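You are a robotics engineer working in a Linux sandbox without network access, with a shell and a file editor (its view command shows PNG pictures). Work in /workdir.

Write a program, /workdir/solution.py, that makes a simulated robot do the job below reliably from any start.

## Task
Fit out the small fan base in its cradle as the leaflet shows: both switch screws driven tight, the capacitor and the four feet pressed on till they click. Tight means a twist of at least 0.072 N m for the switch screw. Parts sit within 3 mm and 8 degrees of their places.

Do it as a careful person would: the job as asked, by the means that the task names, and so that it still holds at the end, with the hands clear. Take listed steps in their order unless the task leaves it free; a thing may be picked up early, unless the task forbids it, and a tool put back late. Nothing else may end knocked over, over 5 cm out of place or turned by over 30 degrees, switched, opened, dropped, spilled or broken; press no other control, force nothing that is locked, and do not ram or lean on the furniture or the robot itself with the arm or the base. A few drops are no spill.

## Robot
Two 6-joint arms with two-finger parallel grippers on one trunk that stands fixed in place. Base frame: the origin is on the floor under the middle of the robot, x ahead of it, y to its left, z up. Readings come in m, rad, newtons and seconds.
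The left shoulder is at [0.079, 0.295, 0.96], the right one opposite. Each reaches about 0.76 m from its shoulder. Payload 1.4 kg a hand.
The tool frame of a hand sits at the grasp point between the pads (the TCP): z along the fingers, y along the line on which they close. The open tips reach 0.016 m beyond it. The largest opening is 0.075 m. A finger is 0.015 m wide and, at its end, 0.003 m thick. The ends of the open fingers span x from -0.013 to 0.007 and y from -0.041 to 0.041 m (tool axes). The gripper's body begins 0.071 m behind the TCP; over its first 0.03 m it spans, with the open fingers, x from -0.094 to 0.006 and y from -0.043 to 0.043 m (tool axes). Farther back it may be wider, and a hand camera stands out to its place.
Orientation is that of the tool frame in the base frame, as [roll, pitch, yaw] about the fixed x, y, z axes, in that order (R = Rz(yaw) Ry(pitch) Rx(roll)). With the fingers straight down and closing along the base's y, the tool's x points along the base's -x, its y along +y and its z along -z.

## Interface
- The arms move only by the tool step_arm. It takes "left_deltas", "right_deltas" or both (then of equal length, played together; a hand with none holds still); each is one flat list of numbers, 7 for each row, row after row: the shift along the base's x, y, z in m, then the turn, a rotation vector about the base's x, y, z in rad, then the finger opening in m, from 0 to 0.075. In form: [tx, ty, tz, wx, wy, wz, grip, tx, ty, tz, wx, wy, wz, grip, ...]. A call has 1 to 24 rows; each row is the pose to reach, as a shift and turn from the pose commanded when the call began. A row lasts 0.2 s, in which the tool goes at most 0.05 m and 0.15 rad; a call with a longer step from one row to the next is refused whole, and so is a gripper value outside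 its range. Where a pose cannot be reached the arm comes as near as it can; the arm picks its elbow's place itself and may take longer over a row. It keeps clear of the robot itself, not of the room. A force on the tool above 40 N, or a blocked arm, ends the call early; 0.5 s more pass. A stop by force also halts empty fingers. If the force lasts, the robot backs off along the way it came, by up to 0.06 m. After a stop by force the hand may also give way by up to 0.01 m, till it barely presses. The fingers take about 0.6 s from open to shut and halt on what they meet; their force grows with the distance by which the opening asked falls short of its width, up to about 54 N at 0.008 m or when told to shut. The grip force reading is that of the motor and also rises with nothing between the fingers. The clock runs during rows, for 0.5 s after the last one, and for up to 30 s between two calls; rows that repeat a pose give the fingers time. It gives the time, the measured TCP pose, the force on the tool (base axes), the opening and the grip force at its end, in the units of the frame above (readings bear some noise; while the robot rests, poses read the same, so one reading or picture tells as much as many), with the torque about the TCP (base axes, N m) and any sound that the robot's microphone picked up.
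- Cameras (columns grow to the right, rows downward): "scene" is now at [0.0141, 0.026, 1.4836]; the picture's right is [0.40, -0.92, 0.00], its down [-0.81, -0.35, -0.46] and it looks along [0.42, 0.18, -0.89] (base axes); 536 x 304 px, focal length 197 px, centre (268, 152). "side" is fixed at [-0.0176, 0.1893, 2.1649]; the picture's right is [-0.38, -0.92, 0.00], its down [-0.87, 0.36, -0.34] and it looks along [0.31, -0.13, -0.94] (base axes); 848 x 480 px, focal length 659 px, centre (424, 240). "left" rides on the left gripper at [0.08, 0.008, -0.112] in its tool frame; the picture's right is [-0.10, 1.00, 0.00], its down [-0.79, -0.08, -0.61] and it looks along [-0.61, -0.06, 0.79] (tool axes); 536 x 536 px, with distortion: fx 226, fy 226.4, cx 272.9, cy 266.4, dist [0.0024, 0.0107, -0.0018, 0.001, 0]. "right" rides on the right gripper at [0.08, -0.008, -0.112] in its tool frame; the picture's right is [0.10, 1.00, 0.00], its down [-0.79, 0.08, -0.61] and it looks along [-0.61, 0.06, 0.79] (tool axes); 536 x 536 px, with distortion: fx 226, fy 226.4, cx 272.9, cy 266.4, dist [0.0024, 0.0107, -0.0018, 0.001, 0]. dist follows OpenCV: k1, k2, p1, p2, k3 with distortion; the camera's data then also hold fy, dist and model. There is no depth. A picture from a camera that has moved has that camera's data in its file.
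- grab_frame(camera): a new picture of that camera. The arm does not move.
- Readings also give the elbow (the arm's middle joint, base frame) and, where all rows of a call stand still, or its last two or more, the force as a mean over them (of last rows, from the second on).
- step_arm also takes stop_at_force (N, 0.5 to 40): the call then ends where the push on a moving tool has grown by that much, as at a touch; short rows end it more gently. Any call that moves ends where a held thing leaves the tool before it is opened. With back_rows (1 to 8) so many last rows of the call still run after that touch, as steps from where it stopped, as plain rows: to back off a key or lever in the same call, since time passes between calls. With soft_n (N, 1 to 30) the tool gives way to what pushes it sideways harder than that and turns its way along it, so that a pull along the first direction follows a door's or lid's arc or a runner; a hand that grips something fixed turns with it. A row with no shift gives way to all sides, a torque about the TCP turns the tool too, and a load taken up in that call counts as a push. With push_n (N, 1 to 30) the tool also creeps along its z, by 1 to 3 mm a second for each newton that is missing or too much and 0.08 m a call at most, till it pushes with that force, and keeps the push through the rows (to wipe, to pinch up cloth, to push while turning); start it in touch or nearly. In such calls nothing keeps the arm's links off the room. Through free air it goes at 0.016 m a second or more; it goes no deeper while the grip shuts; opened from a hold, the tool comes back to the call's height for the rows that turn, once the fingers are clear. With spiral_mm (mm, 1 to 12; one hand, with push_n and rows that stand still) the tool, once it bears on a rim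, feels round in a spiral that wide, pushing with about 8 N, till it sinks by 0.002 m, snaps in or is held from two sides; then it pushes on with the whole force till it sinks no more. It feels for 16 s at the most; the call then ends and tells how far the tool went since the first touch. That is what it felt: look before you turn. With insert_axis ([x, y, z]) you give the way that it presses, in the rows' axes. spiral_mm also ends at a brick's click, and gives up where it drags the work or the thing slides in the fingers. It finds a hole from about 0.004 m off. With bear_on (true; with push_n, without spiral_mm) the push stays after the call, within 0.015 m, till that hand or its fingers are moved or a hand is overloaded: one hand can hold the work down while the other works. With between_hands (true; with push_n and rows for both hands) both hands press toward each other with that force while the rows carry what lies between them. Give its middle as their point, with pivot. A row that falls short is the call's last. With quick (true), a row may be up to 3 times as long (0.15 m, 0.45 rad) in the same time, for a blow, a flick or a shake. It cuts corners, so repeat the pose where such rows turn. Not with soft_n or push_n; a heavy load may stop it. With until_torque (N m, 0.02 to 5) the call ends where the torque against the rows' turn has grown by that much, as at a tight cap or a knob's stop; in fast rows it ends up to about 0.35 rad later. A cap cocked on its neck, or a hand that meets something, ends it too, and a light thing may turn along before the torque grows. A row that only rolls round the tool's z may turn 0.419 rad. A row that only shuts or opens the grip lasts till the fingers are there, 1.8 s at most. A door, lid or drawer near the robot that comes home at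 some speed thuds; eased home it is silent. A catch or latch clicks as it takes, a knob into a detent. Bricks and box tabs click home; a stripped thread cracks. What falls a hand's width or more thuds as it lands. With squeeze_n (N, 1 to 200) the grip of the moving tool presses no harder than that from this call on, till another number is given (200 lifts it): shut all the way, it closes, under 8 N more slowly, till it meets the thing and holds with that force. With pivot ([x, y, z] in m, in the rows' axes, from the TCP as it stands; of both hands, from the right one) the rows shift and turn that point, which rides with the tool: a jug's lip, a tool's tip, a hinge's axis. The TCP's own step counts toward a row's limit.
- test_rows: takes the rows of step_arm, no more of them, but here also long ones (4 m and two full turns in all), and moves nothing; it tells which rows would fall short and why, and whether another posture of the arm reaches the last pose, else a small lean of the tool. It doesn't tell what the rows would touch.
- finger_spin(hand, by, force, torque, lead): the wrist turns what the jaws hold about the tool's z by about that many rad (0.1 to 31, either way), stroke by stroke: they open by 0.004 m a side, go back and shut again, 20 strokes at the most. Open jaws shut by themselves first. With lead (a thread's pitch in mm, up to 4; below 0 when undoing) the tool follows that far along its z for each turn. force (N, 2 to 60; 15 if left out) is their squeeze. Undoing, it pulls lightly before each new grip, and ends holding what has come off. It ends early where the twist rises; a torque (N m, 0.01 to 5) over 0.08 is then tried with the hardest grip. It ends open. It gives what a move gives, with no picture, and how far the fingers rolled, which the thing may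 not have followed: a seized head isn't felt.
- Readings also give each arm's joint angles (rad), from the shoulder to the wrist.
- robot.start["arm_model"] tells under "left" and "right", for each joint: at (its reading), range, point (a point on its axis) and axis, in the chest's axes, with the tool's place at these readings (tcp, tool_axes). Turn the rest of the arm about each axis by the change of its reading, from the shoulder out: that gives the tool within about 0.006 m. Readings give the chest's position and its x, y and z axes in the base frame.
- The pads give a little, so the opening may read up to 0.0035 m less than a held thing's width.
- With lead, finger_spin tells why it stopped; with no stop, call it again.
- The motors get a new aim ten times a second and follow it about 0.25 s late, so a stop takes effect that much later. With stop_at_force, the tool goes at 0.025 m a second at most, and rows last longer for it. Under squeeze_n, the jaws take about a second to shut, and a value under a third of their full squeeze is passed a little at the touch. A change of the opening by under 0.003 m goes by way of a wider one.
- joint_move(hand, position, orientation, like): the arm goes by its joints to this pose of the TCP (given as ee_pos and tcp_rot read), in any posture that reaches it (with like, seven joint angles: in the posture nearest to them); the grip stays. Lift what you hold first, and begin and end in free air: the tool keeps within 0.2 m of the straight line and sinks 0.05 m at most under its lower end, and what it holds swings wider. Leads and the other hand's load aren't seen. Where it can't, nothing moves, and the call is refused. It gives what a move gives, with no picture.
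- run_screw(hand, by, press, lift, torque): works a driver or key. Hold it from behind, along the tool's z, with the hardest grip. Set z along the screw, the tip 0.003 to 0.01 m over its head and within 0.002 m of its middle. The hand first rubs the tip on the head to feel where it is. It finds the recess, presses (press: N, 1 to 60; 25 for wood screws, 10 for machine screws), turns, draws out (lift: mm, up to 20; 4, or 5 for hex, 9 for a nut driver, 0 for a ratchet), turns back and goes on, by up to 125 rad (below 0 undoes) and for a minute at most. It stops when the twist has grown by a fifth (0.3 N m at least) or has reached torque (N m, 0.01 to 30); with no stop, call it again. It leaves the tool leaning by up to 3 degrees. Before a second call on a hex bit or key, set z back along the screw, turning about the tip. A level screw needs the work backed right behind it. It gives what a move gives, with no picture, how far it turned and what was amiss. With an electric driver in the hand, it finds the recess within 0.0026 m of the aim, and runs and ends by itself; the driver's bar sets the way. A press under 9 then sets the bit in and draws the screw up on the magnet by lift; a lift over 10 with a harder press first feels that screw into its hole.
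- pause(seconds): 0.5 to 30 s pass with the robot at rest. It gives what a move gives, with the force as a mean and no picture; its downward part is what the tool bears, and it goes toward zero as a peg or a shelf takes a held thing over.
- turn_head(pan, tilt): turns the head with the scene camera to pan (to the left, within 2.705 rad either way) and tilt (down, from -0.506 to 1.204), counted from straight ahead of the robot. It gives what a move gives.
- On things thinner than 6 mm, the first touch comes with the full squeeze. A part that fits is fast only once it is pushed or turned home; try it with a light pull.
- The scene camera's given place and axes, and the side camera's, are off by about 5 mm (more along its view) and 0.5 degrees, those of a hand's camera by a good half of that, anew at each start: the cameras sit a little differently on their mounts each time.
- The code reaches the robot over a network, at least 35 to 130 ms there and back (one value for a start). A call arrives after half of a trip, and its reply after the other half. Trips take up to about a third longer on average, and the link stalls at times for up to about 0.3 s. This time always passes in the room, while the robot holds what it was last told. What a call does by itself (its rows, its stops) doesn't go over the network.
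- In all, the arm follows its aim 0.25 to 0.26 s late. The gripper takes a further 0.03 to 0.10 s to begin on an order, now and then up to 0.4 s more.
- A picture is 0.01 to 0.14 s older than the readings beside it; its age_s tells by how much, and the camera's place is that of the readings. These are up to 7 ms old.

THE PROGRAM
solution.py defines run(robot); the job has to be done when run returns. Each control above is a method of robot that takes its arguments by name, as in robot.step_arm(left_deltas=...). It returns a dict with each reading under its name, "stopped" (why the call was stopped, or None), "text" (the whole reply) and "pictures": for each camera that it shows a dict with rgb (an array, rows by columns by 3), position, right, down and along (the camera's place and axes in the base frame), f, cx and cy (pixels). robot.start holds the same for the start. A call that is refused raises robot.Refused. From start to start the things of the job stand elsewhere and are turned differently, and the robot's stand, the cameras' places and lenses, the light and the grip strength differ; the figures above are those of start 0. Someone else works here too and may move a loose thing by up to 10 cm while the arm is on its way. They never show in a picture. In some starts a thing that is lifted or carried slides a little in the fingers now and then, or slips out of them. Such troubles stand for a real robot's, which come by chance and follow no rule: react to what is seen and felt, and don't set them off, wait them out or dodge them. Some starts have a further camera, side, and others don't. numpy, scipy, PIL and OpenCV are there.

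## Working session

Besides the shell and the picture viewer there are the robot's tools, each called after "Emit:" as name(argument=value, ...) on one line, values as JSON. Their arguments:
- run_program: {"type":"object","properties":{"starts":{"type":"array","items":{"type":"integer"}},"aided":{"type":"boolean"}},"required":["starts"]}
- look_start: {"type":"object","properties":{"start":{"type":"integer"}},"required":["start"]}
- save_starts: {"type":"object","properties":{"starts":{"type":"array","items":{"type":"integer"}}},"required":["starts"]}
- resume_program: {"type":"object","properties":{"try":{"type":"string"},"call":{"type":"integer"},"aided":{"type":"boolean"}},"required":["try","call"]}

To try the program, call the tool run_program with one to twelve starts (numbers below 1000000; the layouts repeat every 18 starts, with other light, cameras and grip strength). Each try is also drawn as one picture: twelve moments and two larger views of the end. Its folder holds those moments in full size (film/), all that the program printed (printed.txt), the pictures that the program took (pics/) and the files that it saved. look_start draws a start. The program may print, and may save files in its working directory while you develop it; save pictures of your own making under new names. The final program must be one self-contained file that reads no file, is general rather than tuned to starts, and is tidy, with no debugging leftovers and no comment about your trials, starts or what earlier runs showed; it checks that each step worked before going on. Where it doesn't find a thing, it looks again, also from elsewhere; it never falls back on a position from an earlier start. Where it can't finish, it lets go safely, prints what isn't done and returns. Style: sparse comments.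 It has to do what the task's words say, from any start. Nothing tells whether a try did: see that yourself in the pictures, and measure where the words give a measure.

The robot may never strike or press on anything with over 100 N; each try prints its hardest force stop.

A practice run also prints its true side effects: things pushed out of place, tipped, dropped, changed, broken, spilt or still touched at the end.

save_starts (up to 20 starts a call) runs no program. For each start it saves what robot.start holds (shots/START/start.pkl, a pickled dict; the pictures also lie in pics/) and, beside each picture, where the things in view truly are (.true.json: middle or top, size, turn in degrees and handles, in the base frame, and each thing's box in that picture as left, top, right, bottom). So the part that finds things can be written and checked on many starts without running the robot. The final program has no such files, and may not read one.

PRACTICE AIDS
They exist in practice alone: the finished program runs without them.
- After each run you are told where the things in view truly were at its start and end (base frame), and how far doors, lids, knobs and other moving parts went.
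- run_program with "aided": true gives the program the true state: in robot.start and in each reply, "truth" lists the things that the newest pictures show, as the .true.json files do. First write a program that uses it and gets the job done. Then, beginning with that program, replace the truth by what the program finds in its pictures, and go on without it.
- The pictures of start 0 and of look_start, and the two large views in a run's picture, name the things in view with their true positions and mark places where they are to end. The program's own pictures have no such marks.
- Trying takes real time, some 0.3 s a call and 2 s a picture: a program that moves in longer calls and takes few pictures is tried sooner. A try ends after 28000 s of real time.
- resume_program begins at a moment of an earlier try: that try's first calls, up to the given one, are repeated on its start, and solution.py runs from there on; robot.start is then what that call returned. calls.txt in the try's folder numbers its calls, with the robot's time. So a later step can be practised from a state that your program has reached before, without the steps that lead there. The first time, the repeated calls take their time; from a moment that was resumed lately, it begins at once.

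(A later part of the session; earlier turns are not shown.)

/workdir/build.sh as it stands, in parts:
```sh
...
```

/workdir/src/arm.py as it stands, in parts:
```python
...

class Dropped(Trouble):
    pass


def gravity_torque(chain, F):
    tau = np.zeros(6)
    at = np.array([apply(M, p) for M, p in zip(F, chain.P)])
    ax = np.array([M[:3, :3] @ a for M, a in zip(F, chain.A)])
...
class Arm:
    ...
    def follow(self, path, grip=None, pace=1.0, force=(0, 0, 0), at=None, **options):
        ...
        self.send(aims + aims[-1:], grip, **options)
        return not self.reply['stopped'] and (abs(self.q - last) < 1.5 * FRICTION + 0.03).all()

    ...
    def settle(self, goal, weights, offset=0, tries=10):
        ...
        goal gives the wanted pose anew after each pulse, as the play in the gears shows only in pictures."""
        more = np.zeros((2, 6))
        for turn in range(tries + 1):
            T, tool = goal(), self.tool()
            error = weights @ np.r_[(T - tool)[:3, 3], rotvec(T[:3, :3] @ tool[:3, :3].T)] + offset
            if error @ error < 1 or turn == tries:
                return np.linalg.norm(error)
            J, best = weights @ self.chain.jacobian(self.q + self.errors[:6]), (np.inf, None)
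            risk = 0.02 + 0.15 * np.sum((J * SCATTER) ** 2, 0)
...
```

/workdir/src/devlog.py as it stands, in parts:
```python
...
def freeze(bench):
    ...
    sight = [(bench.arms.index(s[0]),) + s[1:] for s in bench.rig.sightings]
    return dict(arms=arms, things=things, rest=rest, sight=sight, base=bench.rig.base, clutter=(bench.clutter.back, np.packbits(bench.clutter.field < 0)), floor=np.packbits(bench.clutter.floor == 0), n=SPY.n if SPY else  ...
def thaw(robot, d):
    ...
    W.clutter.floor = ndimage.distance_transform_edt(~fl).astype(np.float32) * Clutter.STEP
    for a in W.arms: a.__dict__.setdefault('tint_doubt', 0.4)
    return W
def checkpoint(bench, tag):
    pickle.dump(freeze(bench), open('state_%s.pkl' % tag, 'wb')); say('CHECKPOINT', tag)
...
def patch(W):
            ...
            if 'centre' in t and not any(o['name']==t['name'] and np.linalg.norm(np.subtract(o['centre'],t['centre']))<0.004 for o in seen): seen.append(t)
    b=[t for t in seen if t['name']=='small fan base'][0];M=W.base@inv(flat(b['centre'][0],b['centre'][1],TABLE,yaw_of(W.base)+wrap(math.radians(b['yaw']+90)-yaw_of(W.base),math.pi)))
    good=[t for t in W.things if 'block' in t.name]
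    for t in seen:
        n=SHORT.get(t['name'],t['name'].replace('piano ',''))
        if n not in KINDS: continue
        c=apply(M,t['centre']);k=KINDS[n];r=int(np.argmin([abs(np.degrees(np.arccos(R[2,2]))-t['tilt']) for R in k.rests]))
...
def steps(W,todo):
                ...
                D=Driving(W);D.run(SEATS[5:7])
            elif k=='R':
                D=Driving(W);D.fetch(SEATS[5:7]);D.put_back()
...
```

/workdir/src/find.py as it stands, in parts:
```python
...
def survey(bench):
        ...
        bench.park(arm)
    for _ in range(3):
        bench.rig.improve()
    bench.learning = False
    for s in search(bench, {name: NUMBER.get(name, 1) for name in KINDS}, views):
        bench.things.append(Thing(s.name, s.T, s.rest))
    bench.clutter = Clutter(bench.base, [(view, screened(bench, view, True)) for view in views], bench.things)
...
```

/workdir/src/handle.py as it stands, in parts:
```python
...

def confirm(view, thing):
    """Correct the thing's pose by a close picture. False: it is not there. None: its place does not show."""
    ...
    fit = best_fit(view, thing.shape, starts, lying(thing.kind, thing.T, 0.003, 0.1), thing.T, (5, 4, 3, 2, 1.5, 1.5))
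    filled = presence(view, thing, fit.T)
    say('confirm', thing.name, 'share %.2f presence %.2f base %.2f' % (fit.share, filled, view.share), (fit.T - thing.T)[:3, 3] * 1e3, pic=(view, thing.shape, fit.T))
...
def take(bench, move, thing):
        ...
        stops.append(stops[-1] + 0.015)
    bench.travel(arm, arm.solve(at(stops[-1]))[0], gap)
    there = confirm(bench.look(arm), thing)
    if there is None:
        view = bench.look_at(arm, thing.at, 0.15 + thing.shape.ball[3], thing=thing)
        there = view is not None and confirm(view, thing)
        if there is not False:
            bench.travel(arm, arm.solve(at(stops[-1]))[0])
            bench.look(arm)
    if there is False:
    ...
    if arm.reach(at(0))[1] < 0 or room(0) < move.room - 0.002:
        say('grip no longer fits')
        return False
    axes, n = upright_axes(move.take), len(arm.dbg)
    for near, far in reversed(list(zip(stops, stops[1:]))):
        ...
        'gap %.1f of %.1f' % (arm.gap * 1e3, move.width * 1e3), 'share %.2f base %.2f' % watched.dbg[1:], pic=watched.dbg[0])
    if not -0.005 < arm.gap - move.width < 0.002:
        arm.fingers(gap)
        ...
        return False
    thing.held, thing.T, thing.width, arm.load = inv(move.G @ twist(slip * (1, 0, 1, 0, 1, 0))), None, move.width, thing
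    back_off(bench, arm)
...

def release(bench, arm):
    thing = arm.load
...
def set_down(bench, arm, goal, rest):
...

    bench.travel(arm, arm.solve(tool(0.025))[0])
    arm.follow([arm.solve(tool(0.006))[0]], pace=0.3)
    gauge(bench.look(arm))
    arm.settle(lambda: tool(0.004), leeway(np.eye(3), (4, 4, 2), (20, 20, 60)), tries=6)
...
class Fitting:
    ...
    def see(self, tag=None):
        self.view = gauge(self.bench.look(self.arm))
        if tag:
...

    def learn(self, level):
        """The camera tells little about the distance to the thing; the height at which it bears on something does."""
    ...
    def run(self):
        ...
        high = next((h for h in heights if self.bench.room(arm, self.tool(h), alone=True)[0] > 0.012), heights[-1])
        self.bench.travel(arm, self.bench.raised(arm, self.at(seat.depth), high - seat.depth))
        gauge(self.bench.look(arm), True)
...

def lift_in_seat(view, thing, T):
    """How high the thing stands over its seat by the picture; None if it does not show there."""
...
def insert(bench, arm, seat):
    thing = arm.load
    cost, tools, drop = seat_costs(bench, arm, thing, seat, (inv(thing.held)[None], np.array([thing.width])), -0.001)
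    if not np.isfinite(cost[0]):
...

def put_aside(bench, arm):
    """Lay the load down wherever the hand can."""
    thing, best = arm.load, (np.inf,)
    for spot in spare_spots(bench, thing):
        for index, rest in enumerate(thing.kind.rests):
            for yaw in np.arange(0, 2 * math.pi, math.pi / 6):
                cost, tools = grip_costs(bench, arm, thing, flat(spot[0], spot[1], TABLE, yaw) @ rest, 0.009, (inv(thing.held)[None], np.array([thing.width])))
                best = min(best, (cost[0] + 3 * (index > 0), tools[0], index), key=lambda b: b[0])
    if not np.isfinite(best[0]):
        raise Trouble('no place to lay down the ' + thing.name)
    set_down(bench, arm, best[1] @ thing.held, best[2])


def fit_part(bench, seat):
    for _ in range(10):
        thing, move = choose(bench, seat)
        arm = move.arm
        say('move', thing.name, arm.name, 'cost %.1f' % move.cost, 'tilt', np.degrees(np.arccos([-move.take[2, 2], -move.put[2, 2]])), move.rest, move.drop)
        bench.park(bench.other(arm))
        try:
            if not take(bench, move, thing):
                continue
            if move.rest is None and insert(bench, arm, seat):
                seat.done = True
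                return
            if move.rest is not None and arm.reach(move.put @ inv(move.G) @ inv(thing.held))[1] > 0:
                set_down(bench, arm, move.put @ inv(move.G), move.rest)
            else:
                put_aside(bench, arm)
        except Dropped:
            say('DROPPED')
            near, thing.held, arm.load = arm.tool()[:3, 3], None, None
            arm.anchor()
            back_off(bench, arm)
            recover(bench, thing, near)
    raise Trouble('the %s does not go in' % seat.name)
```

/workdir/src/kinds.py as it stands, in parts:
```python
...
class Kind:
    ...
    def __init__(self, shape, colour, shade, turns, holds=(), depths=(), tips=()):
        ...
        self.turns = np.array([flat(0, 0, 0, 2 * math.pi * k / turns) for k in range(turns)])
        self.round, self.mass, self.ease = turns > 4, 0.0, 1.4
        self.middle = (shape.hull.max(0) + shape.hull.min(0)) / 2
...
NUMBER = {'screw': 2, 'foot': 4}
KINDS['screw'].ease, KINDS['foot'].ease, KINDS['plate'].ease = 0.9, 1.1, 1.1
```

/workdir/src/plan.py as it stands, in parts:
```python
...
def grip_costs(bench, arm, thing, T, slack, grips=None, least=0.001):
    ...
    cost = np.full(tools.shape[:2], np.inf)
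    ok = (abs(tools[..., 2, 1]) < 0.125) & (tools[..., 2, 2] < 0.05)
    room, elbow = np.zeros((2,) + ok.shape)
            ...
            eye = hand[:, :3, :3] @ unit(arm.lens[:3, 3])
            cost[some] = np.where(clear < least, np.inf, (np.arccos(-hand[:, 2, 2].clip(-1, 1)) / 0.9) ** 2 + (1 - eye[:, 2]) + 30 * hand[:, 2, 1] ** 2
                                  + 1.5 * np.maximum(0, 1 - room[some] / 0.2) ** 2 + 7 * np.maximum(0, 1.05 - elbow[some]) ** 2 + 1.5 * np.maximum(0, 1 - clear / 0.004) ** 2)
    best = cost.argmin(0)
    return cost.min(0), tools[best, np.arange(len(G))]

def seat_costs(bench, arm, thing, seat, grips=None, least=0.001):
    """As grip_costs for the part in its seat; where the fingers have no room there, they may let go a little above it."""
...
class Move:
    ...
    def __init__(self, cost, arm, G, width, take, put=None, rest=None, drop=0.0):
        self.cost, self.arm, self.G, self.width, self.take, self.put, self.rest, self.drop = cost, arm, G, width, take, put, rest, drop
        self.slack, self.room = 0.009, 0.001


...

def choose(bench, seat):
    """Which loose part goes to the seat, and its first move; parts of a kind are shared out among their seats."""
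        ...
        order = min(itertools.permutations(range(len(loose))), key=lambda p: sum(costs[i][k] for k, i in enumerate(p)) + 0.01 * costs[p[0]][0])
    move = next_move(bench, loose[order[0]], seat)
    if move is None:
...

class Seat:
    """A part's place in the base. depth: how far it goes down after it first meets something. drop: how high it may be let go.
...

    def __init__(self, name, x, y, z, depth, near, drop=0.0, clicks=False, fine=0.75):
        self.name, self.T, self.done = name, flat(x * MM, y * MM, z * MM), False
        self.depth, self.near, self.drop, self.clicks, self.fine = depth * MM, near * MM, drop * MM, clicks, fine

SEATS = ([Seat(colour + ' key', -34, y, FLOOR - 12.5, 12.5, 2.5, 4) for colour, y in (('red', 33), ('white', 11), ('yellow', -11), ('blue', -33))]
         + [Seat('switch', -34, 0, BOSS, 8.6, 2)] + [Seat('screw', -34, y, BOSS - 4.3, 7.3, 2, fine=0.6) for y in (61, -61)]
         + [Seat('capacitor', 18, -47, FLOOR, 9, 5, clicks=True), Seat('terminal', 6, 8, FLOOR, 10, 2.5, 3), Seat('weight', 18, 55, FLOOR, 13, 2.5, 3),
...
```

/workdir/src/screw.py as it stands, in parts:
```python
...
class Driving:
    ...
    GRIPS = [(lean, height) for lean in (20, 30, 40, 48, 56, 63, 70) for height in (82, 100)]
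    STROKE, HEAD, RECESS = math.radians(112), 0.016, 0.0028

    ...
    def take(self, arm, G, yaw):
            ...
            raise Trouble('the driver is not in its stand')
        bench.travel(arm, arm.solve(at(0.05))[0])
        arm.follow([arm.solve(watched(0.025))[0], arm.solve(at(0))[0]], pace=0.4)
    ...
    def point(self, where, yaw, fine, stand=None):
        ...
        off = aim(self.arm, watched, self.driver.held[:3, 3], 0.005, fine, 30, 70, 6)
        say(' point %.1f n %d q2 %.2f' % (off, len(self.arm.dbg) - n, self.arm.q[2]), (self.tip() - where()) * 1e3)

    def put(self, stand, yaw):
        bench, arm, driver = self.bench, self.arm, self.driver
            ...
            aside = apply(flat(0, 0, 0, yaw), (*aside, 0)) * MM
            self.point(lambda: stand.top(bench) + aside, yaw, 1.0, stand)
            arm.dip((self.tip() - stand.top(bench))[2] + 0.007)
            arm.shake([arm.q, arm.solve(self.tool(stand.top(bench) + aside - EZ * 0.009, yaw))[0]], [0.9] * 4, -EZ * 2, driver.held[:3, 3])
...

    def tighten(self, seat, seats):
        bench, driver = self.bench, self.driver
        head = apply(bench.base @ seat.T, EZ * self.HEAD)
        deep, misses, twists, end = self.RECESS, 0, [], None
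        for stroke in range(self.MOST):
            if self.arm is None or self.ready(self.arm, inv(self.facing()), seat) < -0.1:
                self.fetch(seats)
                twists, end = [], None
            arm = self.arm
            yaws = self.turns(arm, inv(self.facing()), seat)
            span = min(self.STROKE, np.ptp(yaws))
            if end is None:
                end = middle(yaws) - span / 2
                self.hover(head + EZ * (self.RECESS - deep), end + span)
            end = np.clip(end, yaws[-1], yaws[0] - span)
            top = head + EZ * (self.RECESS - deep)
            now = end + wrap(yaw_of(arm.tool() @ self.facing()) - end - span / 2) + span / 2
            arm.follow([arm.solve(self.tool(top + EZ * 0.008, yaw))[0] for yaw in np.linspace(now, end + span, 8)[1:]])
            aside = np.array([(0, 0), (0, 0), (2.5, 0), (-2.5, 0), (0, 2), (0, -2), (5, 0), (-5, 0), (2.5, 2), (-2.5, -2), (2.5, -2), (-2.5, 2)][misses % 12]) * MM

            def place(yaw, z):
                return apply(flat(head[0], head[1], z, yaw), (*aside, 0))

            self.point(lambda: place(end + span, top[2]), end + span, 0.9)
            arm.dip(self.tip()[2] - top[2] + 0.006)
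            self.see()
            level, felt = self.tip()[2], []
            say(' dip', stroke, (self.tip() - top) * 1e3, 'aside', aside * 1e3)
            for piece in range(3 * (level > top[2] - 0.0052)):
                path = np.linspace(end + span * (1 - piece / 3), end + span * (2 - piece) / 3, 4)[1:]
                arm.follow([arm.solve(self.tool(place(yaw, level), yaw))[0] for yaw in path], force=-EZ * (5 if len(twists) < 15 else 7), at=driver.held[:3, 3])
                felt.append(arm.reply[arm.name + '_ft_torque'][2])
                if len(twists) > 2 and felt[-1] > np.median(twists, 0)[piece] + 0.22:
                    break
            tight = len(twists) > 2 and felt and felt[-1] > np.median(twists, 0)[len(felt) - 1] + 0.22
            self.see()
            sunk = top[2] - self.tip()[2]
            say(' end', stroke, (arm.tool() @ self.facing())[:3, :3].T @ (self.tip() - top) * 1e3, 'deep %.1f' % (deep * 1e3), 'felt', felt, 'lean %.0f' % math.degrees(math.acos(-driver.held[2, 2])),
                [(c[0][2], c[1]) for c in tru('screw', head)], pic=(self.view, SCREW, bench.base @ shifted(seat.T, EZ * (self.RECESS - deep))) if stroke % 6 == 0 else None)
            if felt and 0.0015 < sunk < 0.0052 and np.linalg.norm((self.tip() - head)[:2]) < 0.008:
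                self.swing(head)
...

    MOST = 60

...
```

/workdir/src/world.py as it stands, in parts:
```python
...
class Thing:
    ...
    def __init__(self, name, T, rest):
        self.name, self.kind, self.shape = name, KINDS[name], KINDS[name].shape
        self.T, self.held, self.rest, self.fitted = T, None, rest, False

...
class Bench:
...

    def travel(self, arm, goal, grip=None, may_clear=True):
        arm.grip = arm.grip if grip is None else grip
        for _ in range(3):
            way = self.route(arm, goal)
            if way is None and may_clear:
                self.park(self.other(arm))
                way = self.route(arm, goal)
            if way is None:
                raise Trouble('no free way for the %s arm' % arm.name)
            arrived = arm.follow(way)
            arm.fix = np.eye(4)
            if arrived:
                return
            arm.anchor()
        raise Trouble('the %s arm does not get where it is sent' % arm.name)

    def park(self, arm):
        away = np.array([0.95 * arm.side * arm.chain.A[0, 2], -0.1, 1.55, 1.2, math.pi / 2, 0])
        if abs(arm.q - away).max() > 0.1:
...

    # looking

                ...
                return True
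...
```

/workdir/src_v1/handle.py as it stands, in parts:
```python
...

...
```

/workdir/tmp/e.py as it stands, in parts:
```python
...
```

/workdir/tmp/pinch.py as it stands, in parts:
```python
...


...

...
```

View /workdir/tmp/sheet.png

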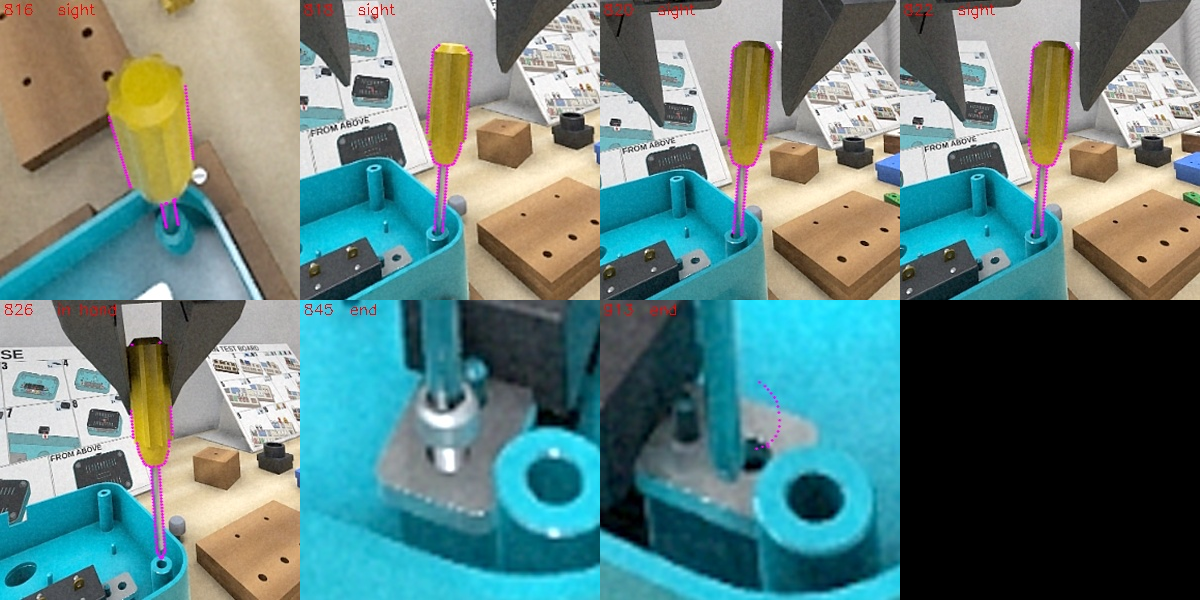

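```bash
cd /workdir && cat > tmp/ed.py <<'EOF'
def sub(f,a,b,n=1):
    f='/workdir/src/'+f+'.py' if '/' not in f else f
    s=open(f).read();assert s.count(a)>=1,(f,a);open(f,'w').write(s.replace(a,b) if n==0 else s.replace(a,b,n))
def redef(f,start,end,new):
    """replace from the text start up to (not including) the text end"""
    f='/workdir/src/'+f+'.py';s=open(f).read();i=s.index(start);j=s.index(end,i+1) if end else len(s);open(f,'w').write(s[:i]+new+s[j:])
EOF
python - <<'EOF'
exec(open('/workdir/tmp/ed.py').read())
# ---- parts, kinds
sub('parts',"(21, 20), (24, 16.5)])","(21, 20), (24, 16.5)]).mark(disc(16.7, n=24), 24).done()")
sub('kinds',"self.round, self.mass, self.ease = turns > 4, 0.0, 1.4","self.round, self.mass, self.ease, self.steepest = turns > 4, 0.0, 1.4, 1.0")
sub('kinds',"KINDS['screw'].ease, KINDS","KINDS['screw'].steepest = 0.8\nKINDS['screw'].ease, KINDS")
# ---- arm
sub('arm',"""        return not self.reply['stopped'] and (abs(self.q - last) < 1.5 * FRICTION + 0.03).all()""",
"""        d = untwist(inv(self.chain.fk(last)) @ self.chain.fk(self.q))
        return not self.reply['stopped'] and np.linalg.norm(d[:3]) < 0.025 and np.linalg.norm(d[3:]) < 0.1""")
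sub('arm',"""        more = np.zeros((2, 6))
""","""        more, errors = np.zeros((2, 6)), []
""")
sub('arm',"""            if error @ error < 1 or turn == tries:
                return np.linalg.norm(error)
""","""            errors.append(np.linalg.norm(error))
            if errors[-1] < 1 or turn == tries or turn > 3 and min(errors[-4:]) > max(2.5, 0.9 * errors[-5]):
                return errors[-1]
""")
# ---- world
sub('world',"self.T, self.held, self.rest, self.fitted = T, None, rest, False","self.T, self.held, self.rest, self.fitted, self.misses = T, None, rest, False, []")
redef('world',"    def travel(","    def park(",'''    def travel(self, arm, goal, grip=None, may_clear=True):
        arm.grip = arm.grip if grip is None else grip
        for _ in range(2):
            way = self.route(arm, goal)
            if way is None and may_clear:
                self.park(self.other(arm))
            for margin in (0.025, 0.012, 0.004):
                way = way or self.route(arm, goal, margin)
            if way is None:
                return False
            arrived = arm.follow(way)
            arm.fix = np.eye(4)
            if arrived:
                return True
            say('not arrived', (arm.q - goal) * 1e3)
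            arm.anchor()
        return False

    def go(self, arm, goal, grip=None):
        if not self.travel(arm, goal, grip):
            raise Blocked('the %s arm does not get where it is sent' % arm.name)

''')
sub('world',"""            if self.route(arm, q) is not None:
                self.travel(arm, q)
                return True""","""            if self.route(arm, q) is not None and self.travel(arm, q):
                return True""")
sub('arm',"""class Dropped(Trouble):
    pass
""","""class Dropped(Trouble):
    pass


class Blocked(Trouble):
    pass
""")
# ---- plan
sub('plan',"ok = (abs(tools[..., 2, 1]) < 0.125) & (tools[..., 2, 2] < 0.05)","ok = (abs(tools[..., 2, 1]) < (0.7 if grips else 0.125)) & (tools[..., 2, 2] < 0.05)")
redef('plan',"            cost[some] = np.where(","    best = cost.argmin(0)",'''            awkward = (np.arccos(-hand[:, 2, 2].clip(-1, 1)) / 0.9) ** 2 + 30 * hand[:, 2, 1] ** 2 + 7 * np.maximum(0, 1.05 - elbow[some]) ** 2
            cramped = 1.5 * np.maximum(0, 1 - room[some] / 0.2) ** 2 + 1.5 * np.maximum(0, 1 - clear / 0.004) ** 2 + 4 * (clear < 0.001)
            blind = 1 - eye[:, 2] + 15 * np.maximum(0, eye[:, 2] - thing.kind.steepest)
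            cost[some] = np.where(clear < least, np.inf, awkward + cramped + blind)
    for who, R in thing.misses if T is thing.T else []:
        cost += 4 * (who == arm.name) * np.exp((np.sum(tools[..., :3, :3] * R, (-1, -2)) - 3) / 0.2)
''')
sub('plan',"def seat_costs(bench, arm, thing, seat, grips=None, least=0.001):","def seat_costs(bench, arm, thing, seat, grips=None, least=-0.001):")
sub('plan',"        self.slack, self.room = 0.009, 0.001\n","        self.slack, self.room, self.rough = 0.009, 0.001, False\n")
sub('plan',"def choose(bench, seat):",'''def surface(shape, step):
    pts = []
    for face in (f for faces in shape.faces for f in faces):
        n = int(np.linalg.norm(face - face[0], axis=1).max() / step) + 2
        u, v = np.indices((n, n)).reshape(2, -1, 1) / (n - 1)
        pts += [face[0] + u * (a - face[0] + v * (b - a)) for a, b in zip(face[1:], face[2:])]
    pts = np.vstack(pts)
    return pts[np.unique(np.round(pts / step), axis=0, return_index=True)[1]]


def pinch(bench, arm, thing):
    """The best way to nip a thing that no proper grip can get at, found by sampling round the best so far."""
    size, rng = thing.shape.ball[3], bench.rng
    pts = apply(thing.T, surface(thing.shape, size / 10))
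    top = np.r_[thing.at[:2], pts[:, 2].max() - 0.003]
    heading = math.atan2(*(top - arm.root)[1::-1])

    def poses(x):
        tools = np.tile(np.eye(4), (len(x), 1, 1))
        tools[:, :3, :3] = Rotation.from_euler('ZYX', x[:, :3] + (heading, 0, 0)).as_matrix() @ DOWN
        tools[:, :3, 3] = top + x[:, 3:] * size - tools[:, :3, 2] * 0.012
        return tools

    def rate(x):
        tools = poses(x)
        q, spare = arm.reach(tools)
        merit, width, clear = np.minimum(0, spare - 0.02) * 100 - 50, np.zeros(len(x)), np.zeros(len(x))
        for k in np.nonzero(spare > 0)[0]:
            p = apply(inv(tools[k]), pts) / MM
            inside = pad_overlap(p[:, ::2])
            if (inside > 0).sum() > 3:
                ends, near = np.sort(p[inside > 0, 1])[[0, 1, 2, -3, -2, -1]], p[inside > -3, 1]
                tools[k], width[k] = tools[k] @ pose(None, EY * (near.max() + near.min()) / 2 * MM), np.ptp(near) * MM
                bite = min(inside[s * (p[:, 1] - ends.mean()) > 0.36 * np.ptp(p[inside > -6, 1])].max(initial=-3) for s in (1, -1))
                axes = abs(tools[k][:3, 1] @ thing.T[:3, :3])
                askew = math.acos(min(1, max(math.hypot(*axes[:2]), axes[2]) if thing.kind.round else axes.max()))
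                merit[k] = min(bite, 4) - 3 * max(0, 2.5 - bite) - (askew / 0.4) ** 2 - 20 * max(0, askew - 0.55) - 4 * max(0, 0.65 - q[k, 2])
        gaps = np.ceil(width / 0.002) * 2 + 4
        for gap in np.unique(gaps[width > 0]):
            some = (gaps == gap) & (width > 0)
            clear[some] = bench.room(arm, tools[some], hand_balls(int(gap), arm.side), but=thing, alone=True) / MM
        merit += np.minimum(clear, 2) + 0.3 * np.minimum(clear, 6) + np.minimum(0, arm.reach(tools)[1] - 0.02) * 100
        for who, R in thing.misses:
            merit -= 2 * (who == arm.name) * np.exp((np.sum(tools[:, :3, :3] * R, (1, 2)) - 3) / 0.1)
        return merit, tools, width, clear * MM

    x = rng.uniform(-1, 1, (40000, 6)) * (3.1, 1.2, 0.7, 0.4, 0.4, 0.1)
    x = x[arm.reach(poses(x))[1] > 0][:400]
    if not len(x):
        return None
    merit = rate(x)[0]
    for spread in np.geomspace(0.25, 0.02, 12):
        keep = np.argsort(-merit)[:max(5, int(spread * 160))]
        new = x[rng.choice(keep, 300)] + rng.normal(0, spread, (300, 6)) * (1, 0.6, 1, 1, 1, 0.6)
        x, merit = np.vstack([x[keep], new]), np.r_[merit[keep], rate(new)[0]]
    merit, tool, width, clear = (r[0] for r in rate(x[[merit.argmax()]]))
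    move = Move(10 - merit, arm, inv(thing.T) @ tool, width, tool)
    move.slack, move.room, move.rough = 0.006, min(clear, 0.001) - 0.001, True
    return move if merit > -12 else None


def any_move(bench, thing):
    """A move that only gets the thing into a hand, to be laid down somewhere handier."""
    G, width, own = thing.kind.grips
    moves = []
    for arm in bench.arms:
        cost, tools = grip_costs(bench, arm, thing, thing.T, 0.009)
        g = (cost + own).argmin()
        moves.append(Move(cost[g] + own[g], arm, G[g], width[g], tools[g]))
    if min(move.cost for move in moves) > 9:
        moves += [move for move in (pinch(bench, arm, thing) for arm in bench.arms) if move]
    best = min(moves, key=lambda move: move.cost)
    if not np.isfinite(best.cost):
        raise Trouble('the %s is out of reach' % thing.name)
    return best


def choose(bench, seat):''')
redef('plan',"    move = next_move(bench, loose[order[0]], seat)","class Seat",'''    thing = loose[order[0]]
    move = next_move(bench, thing, seat)
    if move is None or len(thing.misses) > 1 and move.cost > 12:
        if not any(np.isfinite(seat_costs(bench, arm, thing, seat)[0]).any() for arm in bench.arms):
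            raise Trouble('no hand can get at the seat of the ' + seat.name)
        move = any_move(bench, thing)
    return thing, move


''')
# ---- handle
sub('handle',"def confirm(view, thing):","def confirm(bench, view, thing):")
sub('handle',"presence(view, thing, fit.T)","presence(bench, view, thing, fit.T)")
sub('handle',"confirm(bench.look(arm), thing)","confirm(bench, bench.look(arm), thing)")
sub('handle',"view is not None and confirm(view, thing)","view is not None and confirm(bench, view, thing)")
sub('handle',"    bench.travel(arm, arm.solve(at(stops[-1]))[0], gap)\n","    thing.misses.append((arm.name, move.take[:3, :3]))\n    if not bench.travel(arm, arm.solve(at(stops[-1]))[0], gap):\n        return False\n")
sub('handle',"""            bench.travel(arm, arm.solve(at(stops[-1]))[0])
            bench.look(arm)""","""            bench.go(arm, arm.solve(at(stops[-1]))[0])
            bench.look(arm)""")
sub('handle',"        say('grip no longer fits')\n","        say('grip no longer fits')\n        del thing.misses[-1:int(np.linalg.norm(thing.at - apply(first, thing.kind.middle)) > 0.002) and None]\n")
sub('handle',"        say('grip no longer fits')\n        del thing.misses[-1:int(np.linalg.norm(thing.at - apply(first, thing.kind.middle)) > 0.002) and None]\n","        say('grip no longer fits')\n        thing.misses.pop()\n")
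sub('handle',"    if not -0.005 < arm.gap - move.width < 0.002:","    if not (0.003 if move.rough else move.width - 0.005) < arm.gap < move.width + 0.002:")
redef('handle',"    thing.held, thing.T, thing.width, arm.load =","def release(",'''    thing.held, thing.T, thing.width, arm.load = inv(move.G @ twist(slip * (1, 0, 1, 0, 1, 0))), None, min(move.width, arm.gap + 0.003), thing
    thing.misses = []
    back_off(bench, arm)
    thing.gauged_at = arm.q
    (gauge_pinched if move.rough else gauge)(bench.look(arm))
    return True


def in_hand(thing, shifts, turns):
    """How firmly the pads fix the held thing's pose, for fit_edges: the ways it may shift and how far it may turn, in the tool's axes."""
    loose = block_diag(np.eye(3) * 0.0003 ** 2 + sum(np.outer(s, s) for s in shifts), np.diag(np.square(turns)))
    A = adjoint(pose(None, (0, 0, -0.01)) @ thing.held)
    stiff = A.T @ np.linalg.inv(loose) @ A
    stiff[5, 5] += 1e6 * thing.kind.round
    return stiff


def gauge(view):
    """See how the hand holds what it has taken. Along the line of sight, the grip itself tells more than the picture."""
    thing, P = view.arm.load, view.load
    unhide(view, P)
    across = unit(np.cross(EY, thing.held[:3, 3] - view.arm.lens[:3, 3]))
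    starts = [view.tool @ shifted(thing.held, across * s * MM) for s in (0, -2, 2, -4, 4)]
    stiff = in_hand(thing, (across * 0.0015, EY * 0.0005), (0.02, 0.008 + 0.3 * thing.shape.ball[3] * (not thing.kind.round), 0.02 + 0.2 * thing.kind.round))
    fit = best_fit(view, thing.shape, starts, stiff, P)
    say('gauge', 'share %.2f n %d base %.2f' % (fit.share, fit.count, view.share), untwist(inv(view.tool) @ fit.T @ inv(thing.held)) * 1e3, pic=(view, thing.shape, fit.T))
    if fit.share > 0.45:
        thing.held = inv(view.tool) @ fit.T


def gauge_pinched(view):
    """A nipped thing has either stayed as it lay or turned to lie flat between the pads."""
    thing, pivot = view.arm.load, pose(None, (0, 0, 0.012))
    unhide(view, view.load)
    y = thing.held[1, :3]
    axis = thing.held[:3, :3] @ unit(y * ((1, 1, 0) if thing.kind.round and abs(y[2]) < 0.7 else abs(y) == abs(y).max()))
    turn = unit(np.cross(axis, EY)) * math.acos(min(1, axis[1]))
    starts = [pivot @ pose(rot(turn * s)) @ inv(pivot) @ thing.held for s in (1, 0.5, 0)]
    stiff = in_hand(thing, np.eye(3) * 0.0015, (0.08, 0.08, 0.08))
    fit = max((fit_edges(thing.shape, view.tool @ T, [view], stiff, (5, 4, 3, 2, 1.5, 1.5)) for T in starts), key=lambda fit: fit.score)
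    say('gauge pinched', 'share %.2f n %d' % (fit.share, fit.count), 'turn', turn * 1e3, untwist(inv(view.tool) @ fit.T @ inv(thing.held)) * 1e3, pic=(view, thing.shape, fit.T))
    thing.held = inv(view.tool) @ fit.T if fit.share > 0.45 else starts[0]


def watch_load(view):
    """Follow the load if it has clearly slid or swung in the pads."""
    thing, P = view.arm.load, view.load
    unhide(view, P)
    still = fit_edges(thing.shape, P, [view], [1e-4] * 3 + [2e-3] * 3, (1.5, 1.5))
    if still.count > 40 and still.share < 0.7:
        down, pivot = -unit(view.tool[2, :3] * (1, 0, 1)), pose(None, (0, 0, 0.01))
        starts = [shifted(thing.held, down * s * MM) for s in (0, -3, 3, -6, 6)]
        starts += [pivot @ pose(rot(EY * a * min(0.15, 0.004 / thing.shape.ball[3]))) @ inv(pivot) @ thing.held for a in (-1, 1, -2, 2)]
        stiff = in_hand(thing, (down * 0.0025, EX * 0.0008, EZ * 0.0008), (0.02, 0.08, 0.02))
        fit = best_fit(view, thing.shape, [view.tool @ T for T in starts], stiff, P)
        if fit.share > max(0.75, still.share + 0.3):
            say('SLID', 'share %.2f was %.2f n %d' % (fit.share, still.share, fit.count), untwist(inv(view.tool) @ fit.T @ inv(thing.held)) * 1e3, pic=(view, thing.shape, fit.T))
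            thing.held = inv(view.tool) @ fit.T
    return view


''')
sub('handle',"""    bench.travel(arm, arm.solve(tool(0.025))[0])
    arm.follow([arm.solve(tool(0.006))[0]], pace=0.3)
    gauge(bench.look(arm))""","""    bench.go(arm, arm.solve(tool(0.025))[0])
    arm.follow([arm.solve(tool(0.006))[0]], pace=0.3)
    watch_load(bench.look(arm))""")
sub('handle',"self.view = gauge(self.bench.look(self.arm))","self.view = watch_load(self.bench.look(self.arm))")
redef('handle',"    def learn(self, level):","def lift_in_seat",'''    def learn(self):
        """The camera tells little about the distance to the thing; the height at which it bears beside its seat does."""
        ray = unit(self.tip - self.arm.lens[:3, 3])
        loose = np.outer(ray, ray) * (4 if self.thing.kind.round else 2) / (1 + 4 * self.touches) + np.diag([0.1, 0, 0.1])
        up = self.arm.tool()[2, :3]
        self.thing.held = shifted(self.thing.held, loose @ up / (up @ loose @ up + 0.3) * np.clip(self.seat.depth - self.error[2], -0.005, 0.005))
        self.touches += 1

    def lift(self):
        self.arm.follow([self.at(h) for h in np.linspace(self.error[2], self.seat.depth + 0.005, 3)[1:]], pace=0.3)

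    def feel(self):
        """Set a stem down beside its hole on purpose, to learn where its end is."""
        arm, seat, side = self.arm, self.seat, upright_axes(self.tool(0))[:, 1] * 0.004
        self.aside = max((side, -side), key=lambda d: self.bench.room(arm, shifted(self.tool(seat.depth), d), arm.balls()[:-len(self.thing.shape.skin)], alone=True)[0])
        aim(arm, lambda: self.watched(seat.depth), self.tip, 0.004, 1.0, 30, 90, 5)
        height = self.error[2]
        for depth in (height - seat.depth + 0.001, 0.003, 0.003):
            arm.dip(depth)
            before, height = height, self.see(' feel')
            if before - height < 0.0008:
                self.touches = 0
                self.learn()
                break
        self.lift()
        self.aside = np.zeros(3)

    def enter(self):
        arm, seat, size = self.arm, self.seat, self.thing.shape.ball[3]
        n = len(arm.dbg)
        off = aim(arm, lambda: self.watched(seat.depth), self.tip, 0.0035, seat.fine, min(30, 1.2 / size), 90 if self.thing.kind.round else min(25, 0.6 / size), 8)
        say(' aim %.1f n %d q2 %.2f' % (off, len(arm.dbg) - n, arm.q[2]), self.error * 1e3, 'aside', self.aside[:2] * 1e3)
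        if off > 3:
            return False
        low = max(seat.depth - 0.006, self.drop - 0.001, -0.002)
        arm.dip(self.error[2] - low)
        height = self.see(' dip')
        if height > seat.depth + 0.002:
            arm.dip(height - low, 1.5, self.tip)
            height = self.see(' dip again')
        level = height
        for turn, force in enumerate(np.array([2.5, 4, 6]) * seat.push):
            if height < self.drop + seat.near or turn and height > seat.depth - 0.002:
                break
            arm.shake([arm.q, self.at(max(self.drop - 0.001, height - 0.005))], [0.9] * 4, -EZ * force, self.tip)
            height = self.see(' shaken')
        if height < self.drop + seat.near:
            return True
        self.see(' stuck')
        if abs(height - level) < 0.0015 and level > seat.depth - (0.0015 if self.touches else 0.003):
            self.learn()
        return False

    def press(self):
        before = self.arm.clicks
        for force in (6, 10, 14, 18, 22):
            self.arm.dip(0.001, force, self.tip)
            say(' push', force, self.error * 1e3, self.arm.clicks - before)
            if self.arm.clicks > before:
                return True
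        self.see(' no click')
        return False

    def come_over(self):
        arm, seat = self.arm, self.seat
        heights = seat.depth + np.array([0.02, 0.03, 0.045, 0.06])
        high = next((h for h in heights if self.bench.room(arm, self.tool(h), alone=True)[0] > 0.012), heights[-1])
        self.bench.go(arm, self.bench.raised(arm, self.at(seat.depth), high - seat.depth))
        self.see()
        if self.bench.room(arm, self.tool(seat.depth + 0.008), alone=True)[0] < 0.006:
            arm.settle(lambda: self.watched(high), leeway(np.eye(3), (1.5, 1.5, 6), 30), tries=4)
        arm.follow([self.at(h) for h in np.linspace(high, seat.depth + 0.006, 4)[1:]], pace=0.3)

    def run(self):
        arm, seat, clicks = self.arm, self.seat, self.arm.clicks
        for attempt in range(12):
            if attempt == 5:
                back_off(self.bench, arm)
                self.bench.go(arm, self.thing.gauged_at)
                gauge(self.bench.look(arm))
            if attempt in (0, 5):
                self.aside = np.zeros(3)
                self.come_over()
                if self.thing.kind.round:
                    self.feel()
            if self.enter() and (not seat.clicks or arm.clicks > clicks or self.press()):
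                say('IN', self.thing.name, 'attempt', attempt)
                return True
            self.lift()
            self.aside = np.r_[COMPASS[attempt * 7 % 16], 0] * 0.0005 * math.sqrt(attempt if attempt < 5 else attempt - 4)
        back_off(self.bench, arm)
        return False


''')
sub('plan',"drop=0.0, clicks=False, fine=0.75):","drop=0.0, clicks=False, fine=0.75, push=1.0):")
sub('plan',"self.depth, self.near, self.drop, self.clicks, self.fine = depth * MM, near * MM, drop * MM, clicks, fine","self.depth, self.near, self.drop, self.clicks, self.fine, self.push = depth * MM, near * MM, drop * MM, clicks, fine, push")
sub('plan',"7.3, 2, fine=0.6)","7.3, 2, fine=0.6, push=0.6)")
sub('handle',"np.array([thing.width])), -0.001)","np.array([thing.width])), -0.003)")
redef('handle',"def put_aside(",None,'''def put_aside(bench, arm):
    """Lay the load down wherever the hand can."""
    thing, best = arm.load, (np.inf,)
    grips = inv(thing.held)[None], np.array([thing.width])
    for spot in spare_spots(bench, thing):
        for index, rest in enumerate(thing.kind.rests):
            for yaw in np.arange(0, 2 * math.pi, math.pi / 6):
                cost, tools = grip_costs(bench, arm, thing, flat(spot[0], spot[1], TABLE, yaw) @ rest, 0.009, grips, -0.001)
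                best = min(best, (cost[0] + 3 * (index > 0), tools[0], index), key=lambda b: b[0])
    if not np.isfinite(best[0]):
        raise Trouble('no place to lay down the ' + thing.name)
    set_down(bench, arm, best[1] @ thing.held, best[2])


def carry_out(bench, thing, move, seat=None):
    """Make the move and cope with what goes amiss. True if the thing has been taken."""
    arm = move.arm
    say('move', thing.name, arm.name, 'cost %.1f' % move.cost, 'tilt %.0f' % math.degrees(math.acos(-move.take[2, 2])), move.rest, move.drop, 'rough' * move.rough)
    bench.park(bench.other(arm))
    try:
        if not take(bench, move, thing):
            return False
        if move.put is not None and move.rest is None:
            seat.done = insert(bench, arm, seat)
        elif move.put is not None and arm.reach(move.put @ inv(move.G) @ inv(thing.held))[1] > 0:
            set_down(bench, arm, move.put @ inv(move.G), move.rest)
    except Blocked:
        say('BLOCKED')
        arm.anchor()
        if arm.load is None:
            return False
    except Dropped:
        return look_for_dropped(bench, arm)
    if arm.load:
        try:
            put_aside(bench, arm)
        except Dropped:
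            return look_for_dropped(bench, arm)
        if move.rough:
            recover(bench, thing, thing.at)
    return True


def look_for_dropped(bench, arm):
    say('DROPPED')
    thing, near = arm.load, arm.tool()[:3, 3]
    thing.held = arm.load = None
    arm.anchor()
    back_off(bench, arm)
    recover(bench, thing, near)
    return True


def fit_part(bench, seat):
    for _ in range(12):
        carry_out(bench, *choose(bench, seat), seat)
        if seat.done:
            return
    raise Trouble('the %s does not go in' % seat.name)


def bring_feet_round(bench):
    """Fetch the feet that the hands could no longer get at once the plate is on."""
    ghosts = [Thing(seat.name, bench.base @ seat.T, 0) for seat in SEATS if seat.name in ('plate', 'foot')]
    for foot in [t for t in bench.things if t.name == 'foot']:
        for _ in range(4):
            for arm in bench.arms:
                arm.fix = np.eye(4)
            bench.things += ghosts
            cost = min(grip_costs(bench, arm, foot, foot.T, 0.009)[0].min() for arm in bench.arms)
            del bench.things[-len(ghosts):]
            move = any_move(bench, foot) if cost > 6 else None
            if move is None or move.cost > cost - 1.5 or carry_out(bench, foot, move):
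                break
''')
open('/workdir/src/job.py','w').write('''

# ---------------------------------------------------------------- the job

def let_go(bench):
    """Lay down what the hands hold and take them clear."""
    for arm in bench.arms:
        try:
            if arm.load:
                arm.anchor()
                back_off(bench, arm)
                put_aside(bench, arm)
        except Trouble:
            arm.load = None
        if arm.load is None and bench.rig and bench.room(arm, arm.tool(), alone=True)[0] < 0.01:
            back_off(bench, arm)
        bench.park(arm)


def job(bench):
    survey(bench)
    for seat in SEATS[:7]:
        fit_part(bench, seat)
    Driving(bench).run(SEATS[5:7])
    for seat in SEATS[7:11]:
        fit_part(bench, seat)
    bring_feet_round(bench)
    for seat in SEATS[11:]:
        fit_part(bench, seat)
''')
# ---- screw
redef('screw',"    def tighten(self","    MOST = 60",'''    def tighten(self, seat, seats):
        """The tip's height tells whether it is in the recess and whether the screw goes down; the twist tells when it is tight."""
        bench, driver = self.bench, self.driver
        head = apply(bench.base @ seat.T, EZ * self.HEAD)
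        top, misses, levels, twists, end = head, 0, [], [], None
        for stroke in range(self.MOST):
            if self.arm is None or self.ready(self.arm, inv(self.facing()), seat) < -0.1:
                self.fetch(seats)
                levels, twists, end = [], [], None
            arm = self.arm
            yaws = self.turns(arm, inv(self.facing()), seat)
            span = min(self.STROKE, np.ptp(yaws))
            if end is None:
                end = middle(yaws) - span / 2
                self.hover(top, end + span)
            end = np.clip(end, yaws[-1], yaws[0] - span)
            now = end + wrap(yaw_of(arm.tool() @ self.facing()) - end - span / 2) + span / 2
            arm.follow([arm.solve(self.tool(top + EZ * 0.008, yaw))[0] for yaw in np.linspace(now, end + span, 8)[1:]])
            aside = np.array(self.ASIDES[misses % len(self.ASIDES)]) * MM

            def place(yaw, z):
                return apply(flat(head[0], head[1], z, yaw), (*aside, 0))

            if self.point(lambda: place(end + span, top[2]), end + span, 0.9) > 3:
                continue
            arm.dip(self.tip()[2] - top[2] + 0.006)
            self.see()
            level, felt, tight = self.tip()[2], [], False
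            say(' dip', stroke, (self.tip() - top) * 1e3, 'aside', aside * 1e3)
            for piece in range(3 * (level > top[2] - 0.0072)):
                path = np.linspace(end + span * (1 - piece / 3), end + span * (2 - piece) / 3, 4)[1:]
                arm.follow([arm.solve(self.tool(place(yaw, level), yaw))[0] for yaw in path], force=-EZ * (5 if stroke < 15 else 7), at=driver.held[:3, 3])
                felt.append(arm.reply[arm.name + '_ft_torque'][2])
                tight = felt[-1] > (np.median(twists, 0)[piece] + 0.24 if len(twists) > 2 else 0.42)
                if tight:
                    break
            self.see()
            sunk = top[2] - self.tip()[2]
            say(' end', stroke, (arm.tool() @ self.facing())[:3, :3].T @ (self.tip() - head) * 1e3, 'sunk %.1f' % (sunk * 1e3), 'felt', felt, 'lean %.0f' % math.degrees(math.acos(-driver.held[2, 2])),
                [(c[0][2], c[1]) for c in tru('screw', head)], pic=(self.view, SCREW, shifted(bench.base @ seat.T, top - head)) if stroke % 6 == 0 else None)
            engaged = felt and (0.0015 if levels else -0.002) < sunk < 0.0075 and np.linalg.norm((self.tip() - head)[:2]) < 0.008
            if engaged:
                levels.append(self.tip()[2])
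                twists += [felt] * (len(felt) == 3)
                top = np.r_[head[:2], np.clip(top[2] - (sunk - self.RECESS) * 0.6, head[2] - 0.009, head[2] + 0.002)]
            stalled = len(levels) > 7 and np.mean(levels[-8:-5]) - np.mean(levels[-3:]) < 0.0003
            if engaged and not (stalled and aside.any()):
                self.swing(head)
            misses = misses + 1 if stalled or not engaged else 0
            tool = arm.tool()
            arm.follow([arm.solve(shifted(tool, EZ * z))[0] for z in (0.002, sunk + 0.008)], pace=0.5)
            if tight and engaged:
                say('TIGHT', stroke)
                return
            if misses > len(self.ASIDES) and not levels:
                break
        if self.MOST < 40: return
        raise Trouble('a switch screw is not tight')

''')
sub('screw',"    STROKE, HEAD, RECESS =","    ASIDES = [(0, 0), (0, 0), (2.5, 0), (-2.5, 0), (0, 2), (0, -2), (5, 0), (-5, 0), (2.5, 2), (-2.5, -2), (2.5, -2), (-2.5, 2)]\n    STROKE, HEAD, RECESS =")
sub('screw',"(self.tip() - where()) * 1e3)\n","(self.tip() - where()) * 1e3)\n        return off\n")
sub('screw',"""            self.point(lambda: stand.top(bench) + aside, yaw, 1.0, stand)
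""","""            for _ in range(3):
                if self.point(lambda: stand.top(bench) + aside, yaw, 1.0, stand) < 2:
                    break
                arm.follow([arm.solve(self.tool(stand.top(bench) + EZ * z, yaw))[0] for z in (0.02, 0.008)], pace=0.3)
""")
sub('screw',"bench.travel(arm, arm.solve(at(0.05))[0])","bench.go(arm, arm.solve(at(0.05))[0])")
sub('screw',"self.bench.travel(arm, self.bench.raised","self.bench.go(arm, self.bench.raised")
sub('/workdir/tmp/dry.py',"def confirm(v,t): return None if _confirm(v,t) is None else True","def confirm(b,v,t): return None if _confirm(b,v,t) is None else True\ndef recover(b,t,n): pass")
sub('devlog',"    for a in W.arms: a.__dict__.setdefault('tint_doubt', 0.4)\n","    for a in W.arms: a.__dict__.setdefault('tint_doubt', 0.4)\n    for s, d in zip(SEATS, d.get('done', [])): s.done = d\n")
sub('devlog',"n=SPY.n if SPY else 0)","n=SPY.n if SPY else 0, done=[s.done for s in SEATS])")
sub('/workdir/tmp/e.py',"            elif k=='R':","            elif k=='B': bring_feet_round(W)\n            elif k=='R':")
EOF
cat tmp/names.py | head -20; ./build.sh src/devlog.py tmp/e.py; python tmp/names.py
sed -i 's/^def dip(a,d,f=0,at=None): .*/def dip(a,d,f=0,at=None): note(a,a.solve(shifted(a.tool(),-EZ*d*(not FEEL[0] or d>0.0035)))[0]);a.clicks+=f>10\nFEEL=[0];_feel=Fitting.feel\ndef feel(s): FEEL[0]=1;_feel(s);FEEL[0]=0\nFitting.feel=feel/' tmp/dry.py
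time python tmp/dry.py 0 "[0,1,2,3,4,5,6,'D',7,8,9,10,'B',11,12,13,14,15]" 2>&1 | grep -E "move|EXC|STEP|Error|File|BLOCK|badly|longer|not arr" | cut -c1-150
```

```text
import ast,builtins,sys
t=ast.parse(open('/workdir/solution.py').read());d=set(dir(builtins))
for n in ast.walk(t):
    if isinstance(n,(ast.FunctionDef,ast.ClassDef)): d.add(n.name)
    elif isinstance(n,ast.Name) and not isinstance(n.ctx,ast.Load): d.add(n.id)
    elif isinstance(n,ast.arg): d.add(n.arg)
    elif isinstance(n,ast.alias): d.add((n.asname or n.name).split('.')[0])
    elif isinstance(n,ast.ExceptHandler): d.add(n.name)
print('undefined',{n.id for n in ast.walk(t) if isinstance(n,ast.Name) and n.id not in d})
undefined {'STATE'}
0 0s move red key left cost 0.3 tilt 6 None 0.0 
14 0s STEP 0 real 3 s
14 0s move white key left cost 0.3 tilt 12 None 0.0 
26 0s STEP 1 real 3 s
26 0s move yellow key left cost 0.8 tilt 6 None 0.0 
38 0s STEP 2 real 3 s
38 0s move blue key left cost 0.3 tilt 6 None 0.0 
52 0s STEP 3 real 3 s
52 0s move switch left cost 0.3 tilt 12 None 0.0 
65 0s STEP 4 real 4 s
65 0s move screw right cost 2.7 tilt 56 None 0.0 rough
81 0s move screw left cost 1.0 tilt 0 None 0.0 
98 0s STEP 5 real 10 s
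98 0s move screw right cost 4.3 tilt 42 None 0.0 
114 0s STEP 6 real 2 s
221 0s STEP D real 12 s
221 0s move capacitor left cost 1.6 tilt 24 None 0.0 
236 0s STEP 7 real 2 s
236 0s move terminal left cost 0.7 tilt 18 None 0.0 
248 0s STEP 8 real 3 s
248 0s move weight left cost 4.1 tilt 36 None 0.0 
260 0s STEP 9 real 2 s
260 0s move grommet left cost 4.2 tilt 36 None 0.006666666666666667 
272 0s STEP 10 real 2 s
272 0s EXC Traceback (most recent call last):
  File "<string>", line 115, in steps
TypeError: list indices must be integers or slices, not str
272 0s STEP B real 0 s
272 0s move plate left cost 1.5 tilt 18 None 0.0 
283 0s STEP 11 real 2 s
283 0s move foot left cost 2.0 tilt 30 None 0.0 
301 0s STEP 12 real 5 s
301 0s move foot right cost 4.2 tilt 48 None 0.0 
320 0s STEP 13 real 4 s
320 0s move foot left cost 0.6 tilt 24 None 0.0 
339 0s STEP 14 real 5 s
339 0s move foot left cost 0.9 tilt 24 None 0.0 
357 0s STEP 15 real 3 sTraceback (most recent call last):
  File "<stdin>", line 514, in <module>
  File "<string>", line 3, in sub
AssertionError: ('/workdir/tmp/e.py', "            elif k=='R':")

real	1m9.665s
user	1m25.769s
sys	0m1.462s
```

```bash
cd /workdir && python - <<'EOF'
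exec(open('/workdir/tmp/ed.py').read())
sub('devlog',"            elif k=='R':","            elif k=='B': bring_feet_round(W)\n            elif k=='R':")
sub('devlog',"    b=[t for t in seen if t['name']=='small fan base'][0];M=","    b=[t for t in seen if t['name']=='small fan base']\n    if not b: return say('no base in truth')\n    b=b[0];M=")
sub('devlog',"        if n not in KINDS: continue","        if n not in KINDS or 'block' in n: continue")
EOF
cat > tmp/dryall.sh <<'EOF'
#!/bin/bash
cd /workdir; export OMP_NUM_THREADS=1 OPENBLAS_NUM_THREADS=1
printf "%s\n" "$@" | xargs -P2 -I{} sh -c "python tmp/dry.py {} \"[0,1,2,3,4,5,6,'D',7,8,9,10,'B',11,12,13,14,15]\" > tmp/dry{}.txt 2>&1"
for k in "$@"; do echo "== $k moves $(grep -c ' move ' tmp/dry$k.txt)"; grep -E "move.*(cost ([6-9]|[1-9][0-9])|rough)|EXC|Error|BLOCK|badly|longer|not arr" tmp/dry$k.txt | cut -d' ' -f3- | cut -c1-110 | head -12; done
EOF
chmod +x tmp/dryall.sh; time tmp/dryall.sh 1 3 4 5 7 9 10 12 13 15 16 17
```

```text
== 1 moves 19
move yellow key left cost 4.1 tilt 21 None 0.0 rough
move grommet left cost 2.4 tilt 30 None 0.0 rough
== 3 moves 18
move foot left cost 7.1 tilt 32 None 0.0 rough
== 4 moves 18
move red key left cost 2.3 tilt 31 None 0.0 rough
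move yellow key right cost 7.3 tilt 52 None 0.0 rough
== 5 moves 20
move terminal right cost 4.5 tilt 55 None 0.0 rough
move weight right cost 7.0 tilt 42 0 0.0 
move grommet left cost 9.4 tilt 12 0 0.0 
move grommet left cost 7.5 tilt 48 None 0.01 
== 7 moves 20
move weight right cost 8.6 tilt 54 0 0.0 
move foot right cost 3.7 tilt 61 None 0.0 rough
move foot right cost 2.5 tilt 36 None 0.0 rough
move foot right cost 6.5 tilt 36 1 0.0 
== 9 moves 27
move yellow key left cost 2.9 tilt 8 None 0.0 rough
EXC the driver or its block is not to be found
== 10 moves 23
move red key right cost 4.5 tilt 45 None 0.0 rough
move red key left cost 6.7 tilt 48 None 0.0 
move blue key left cost 7.2 tilt 30 None 0.0 
move switch left cost 6.4 tilt 54 None 0.0 
move weight right cost 8.4 tilt 48 0 0.0 
move grommet left cost 3.2 tilt 25 None 0.0 rough
move grommet left cost 8.5 tilt 6 0 0.0 
move grommet left cost 6.7 tilt 48 None 0.01 
move foot right cost 10.8 tilt 18 3 0.0 
move foot right cost 7.9 tilt 54 2 0.0 
== 12 moves 17
move blue key left cost 3.9 tilt 28 None 0.0 rough
== 13 moves 20
move yellow key left cost 2.8 tilt 43 None 0.0 rough
move screw left cost 16.0 tilt 48 None 0.0 rough
move weight right cost 2.5 tilt 47 None 0.0 rough
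== 15 moves 17
move weight left cost 11.7 tilt 39 None 0.0 rough
== 16 moves 19
move red key right cost 6.3 tilt 48 0 0.0 
move screw right cost 3.4 tilt 57 None 0.0 rough
== 17 moves 18
move screw right cost 10.2 tilt 44 0 0.0 
real	7m15.440s
user	14m4.032s
sys	0m15.802s
```

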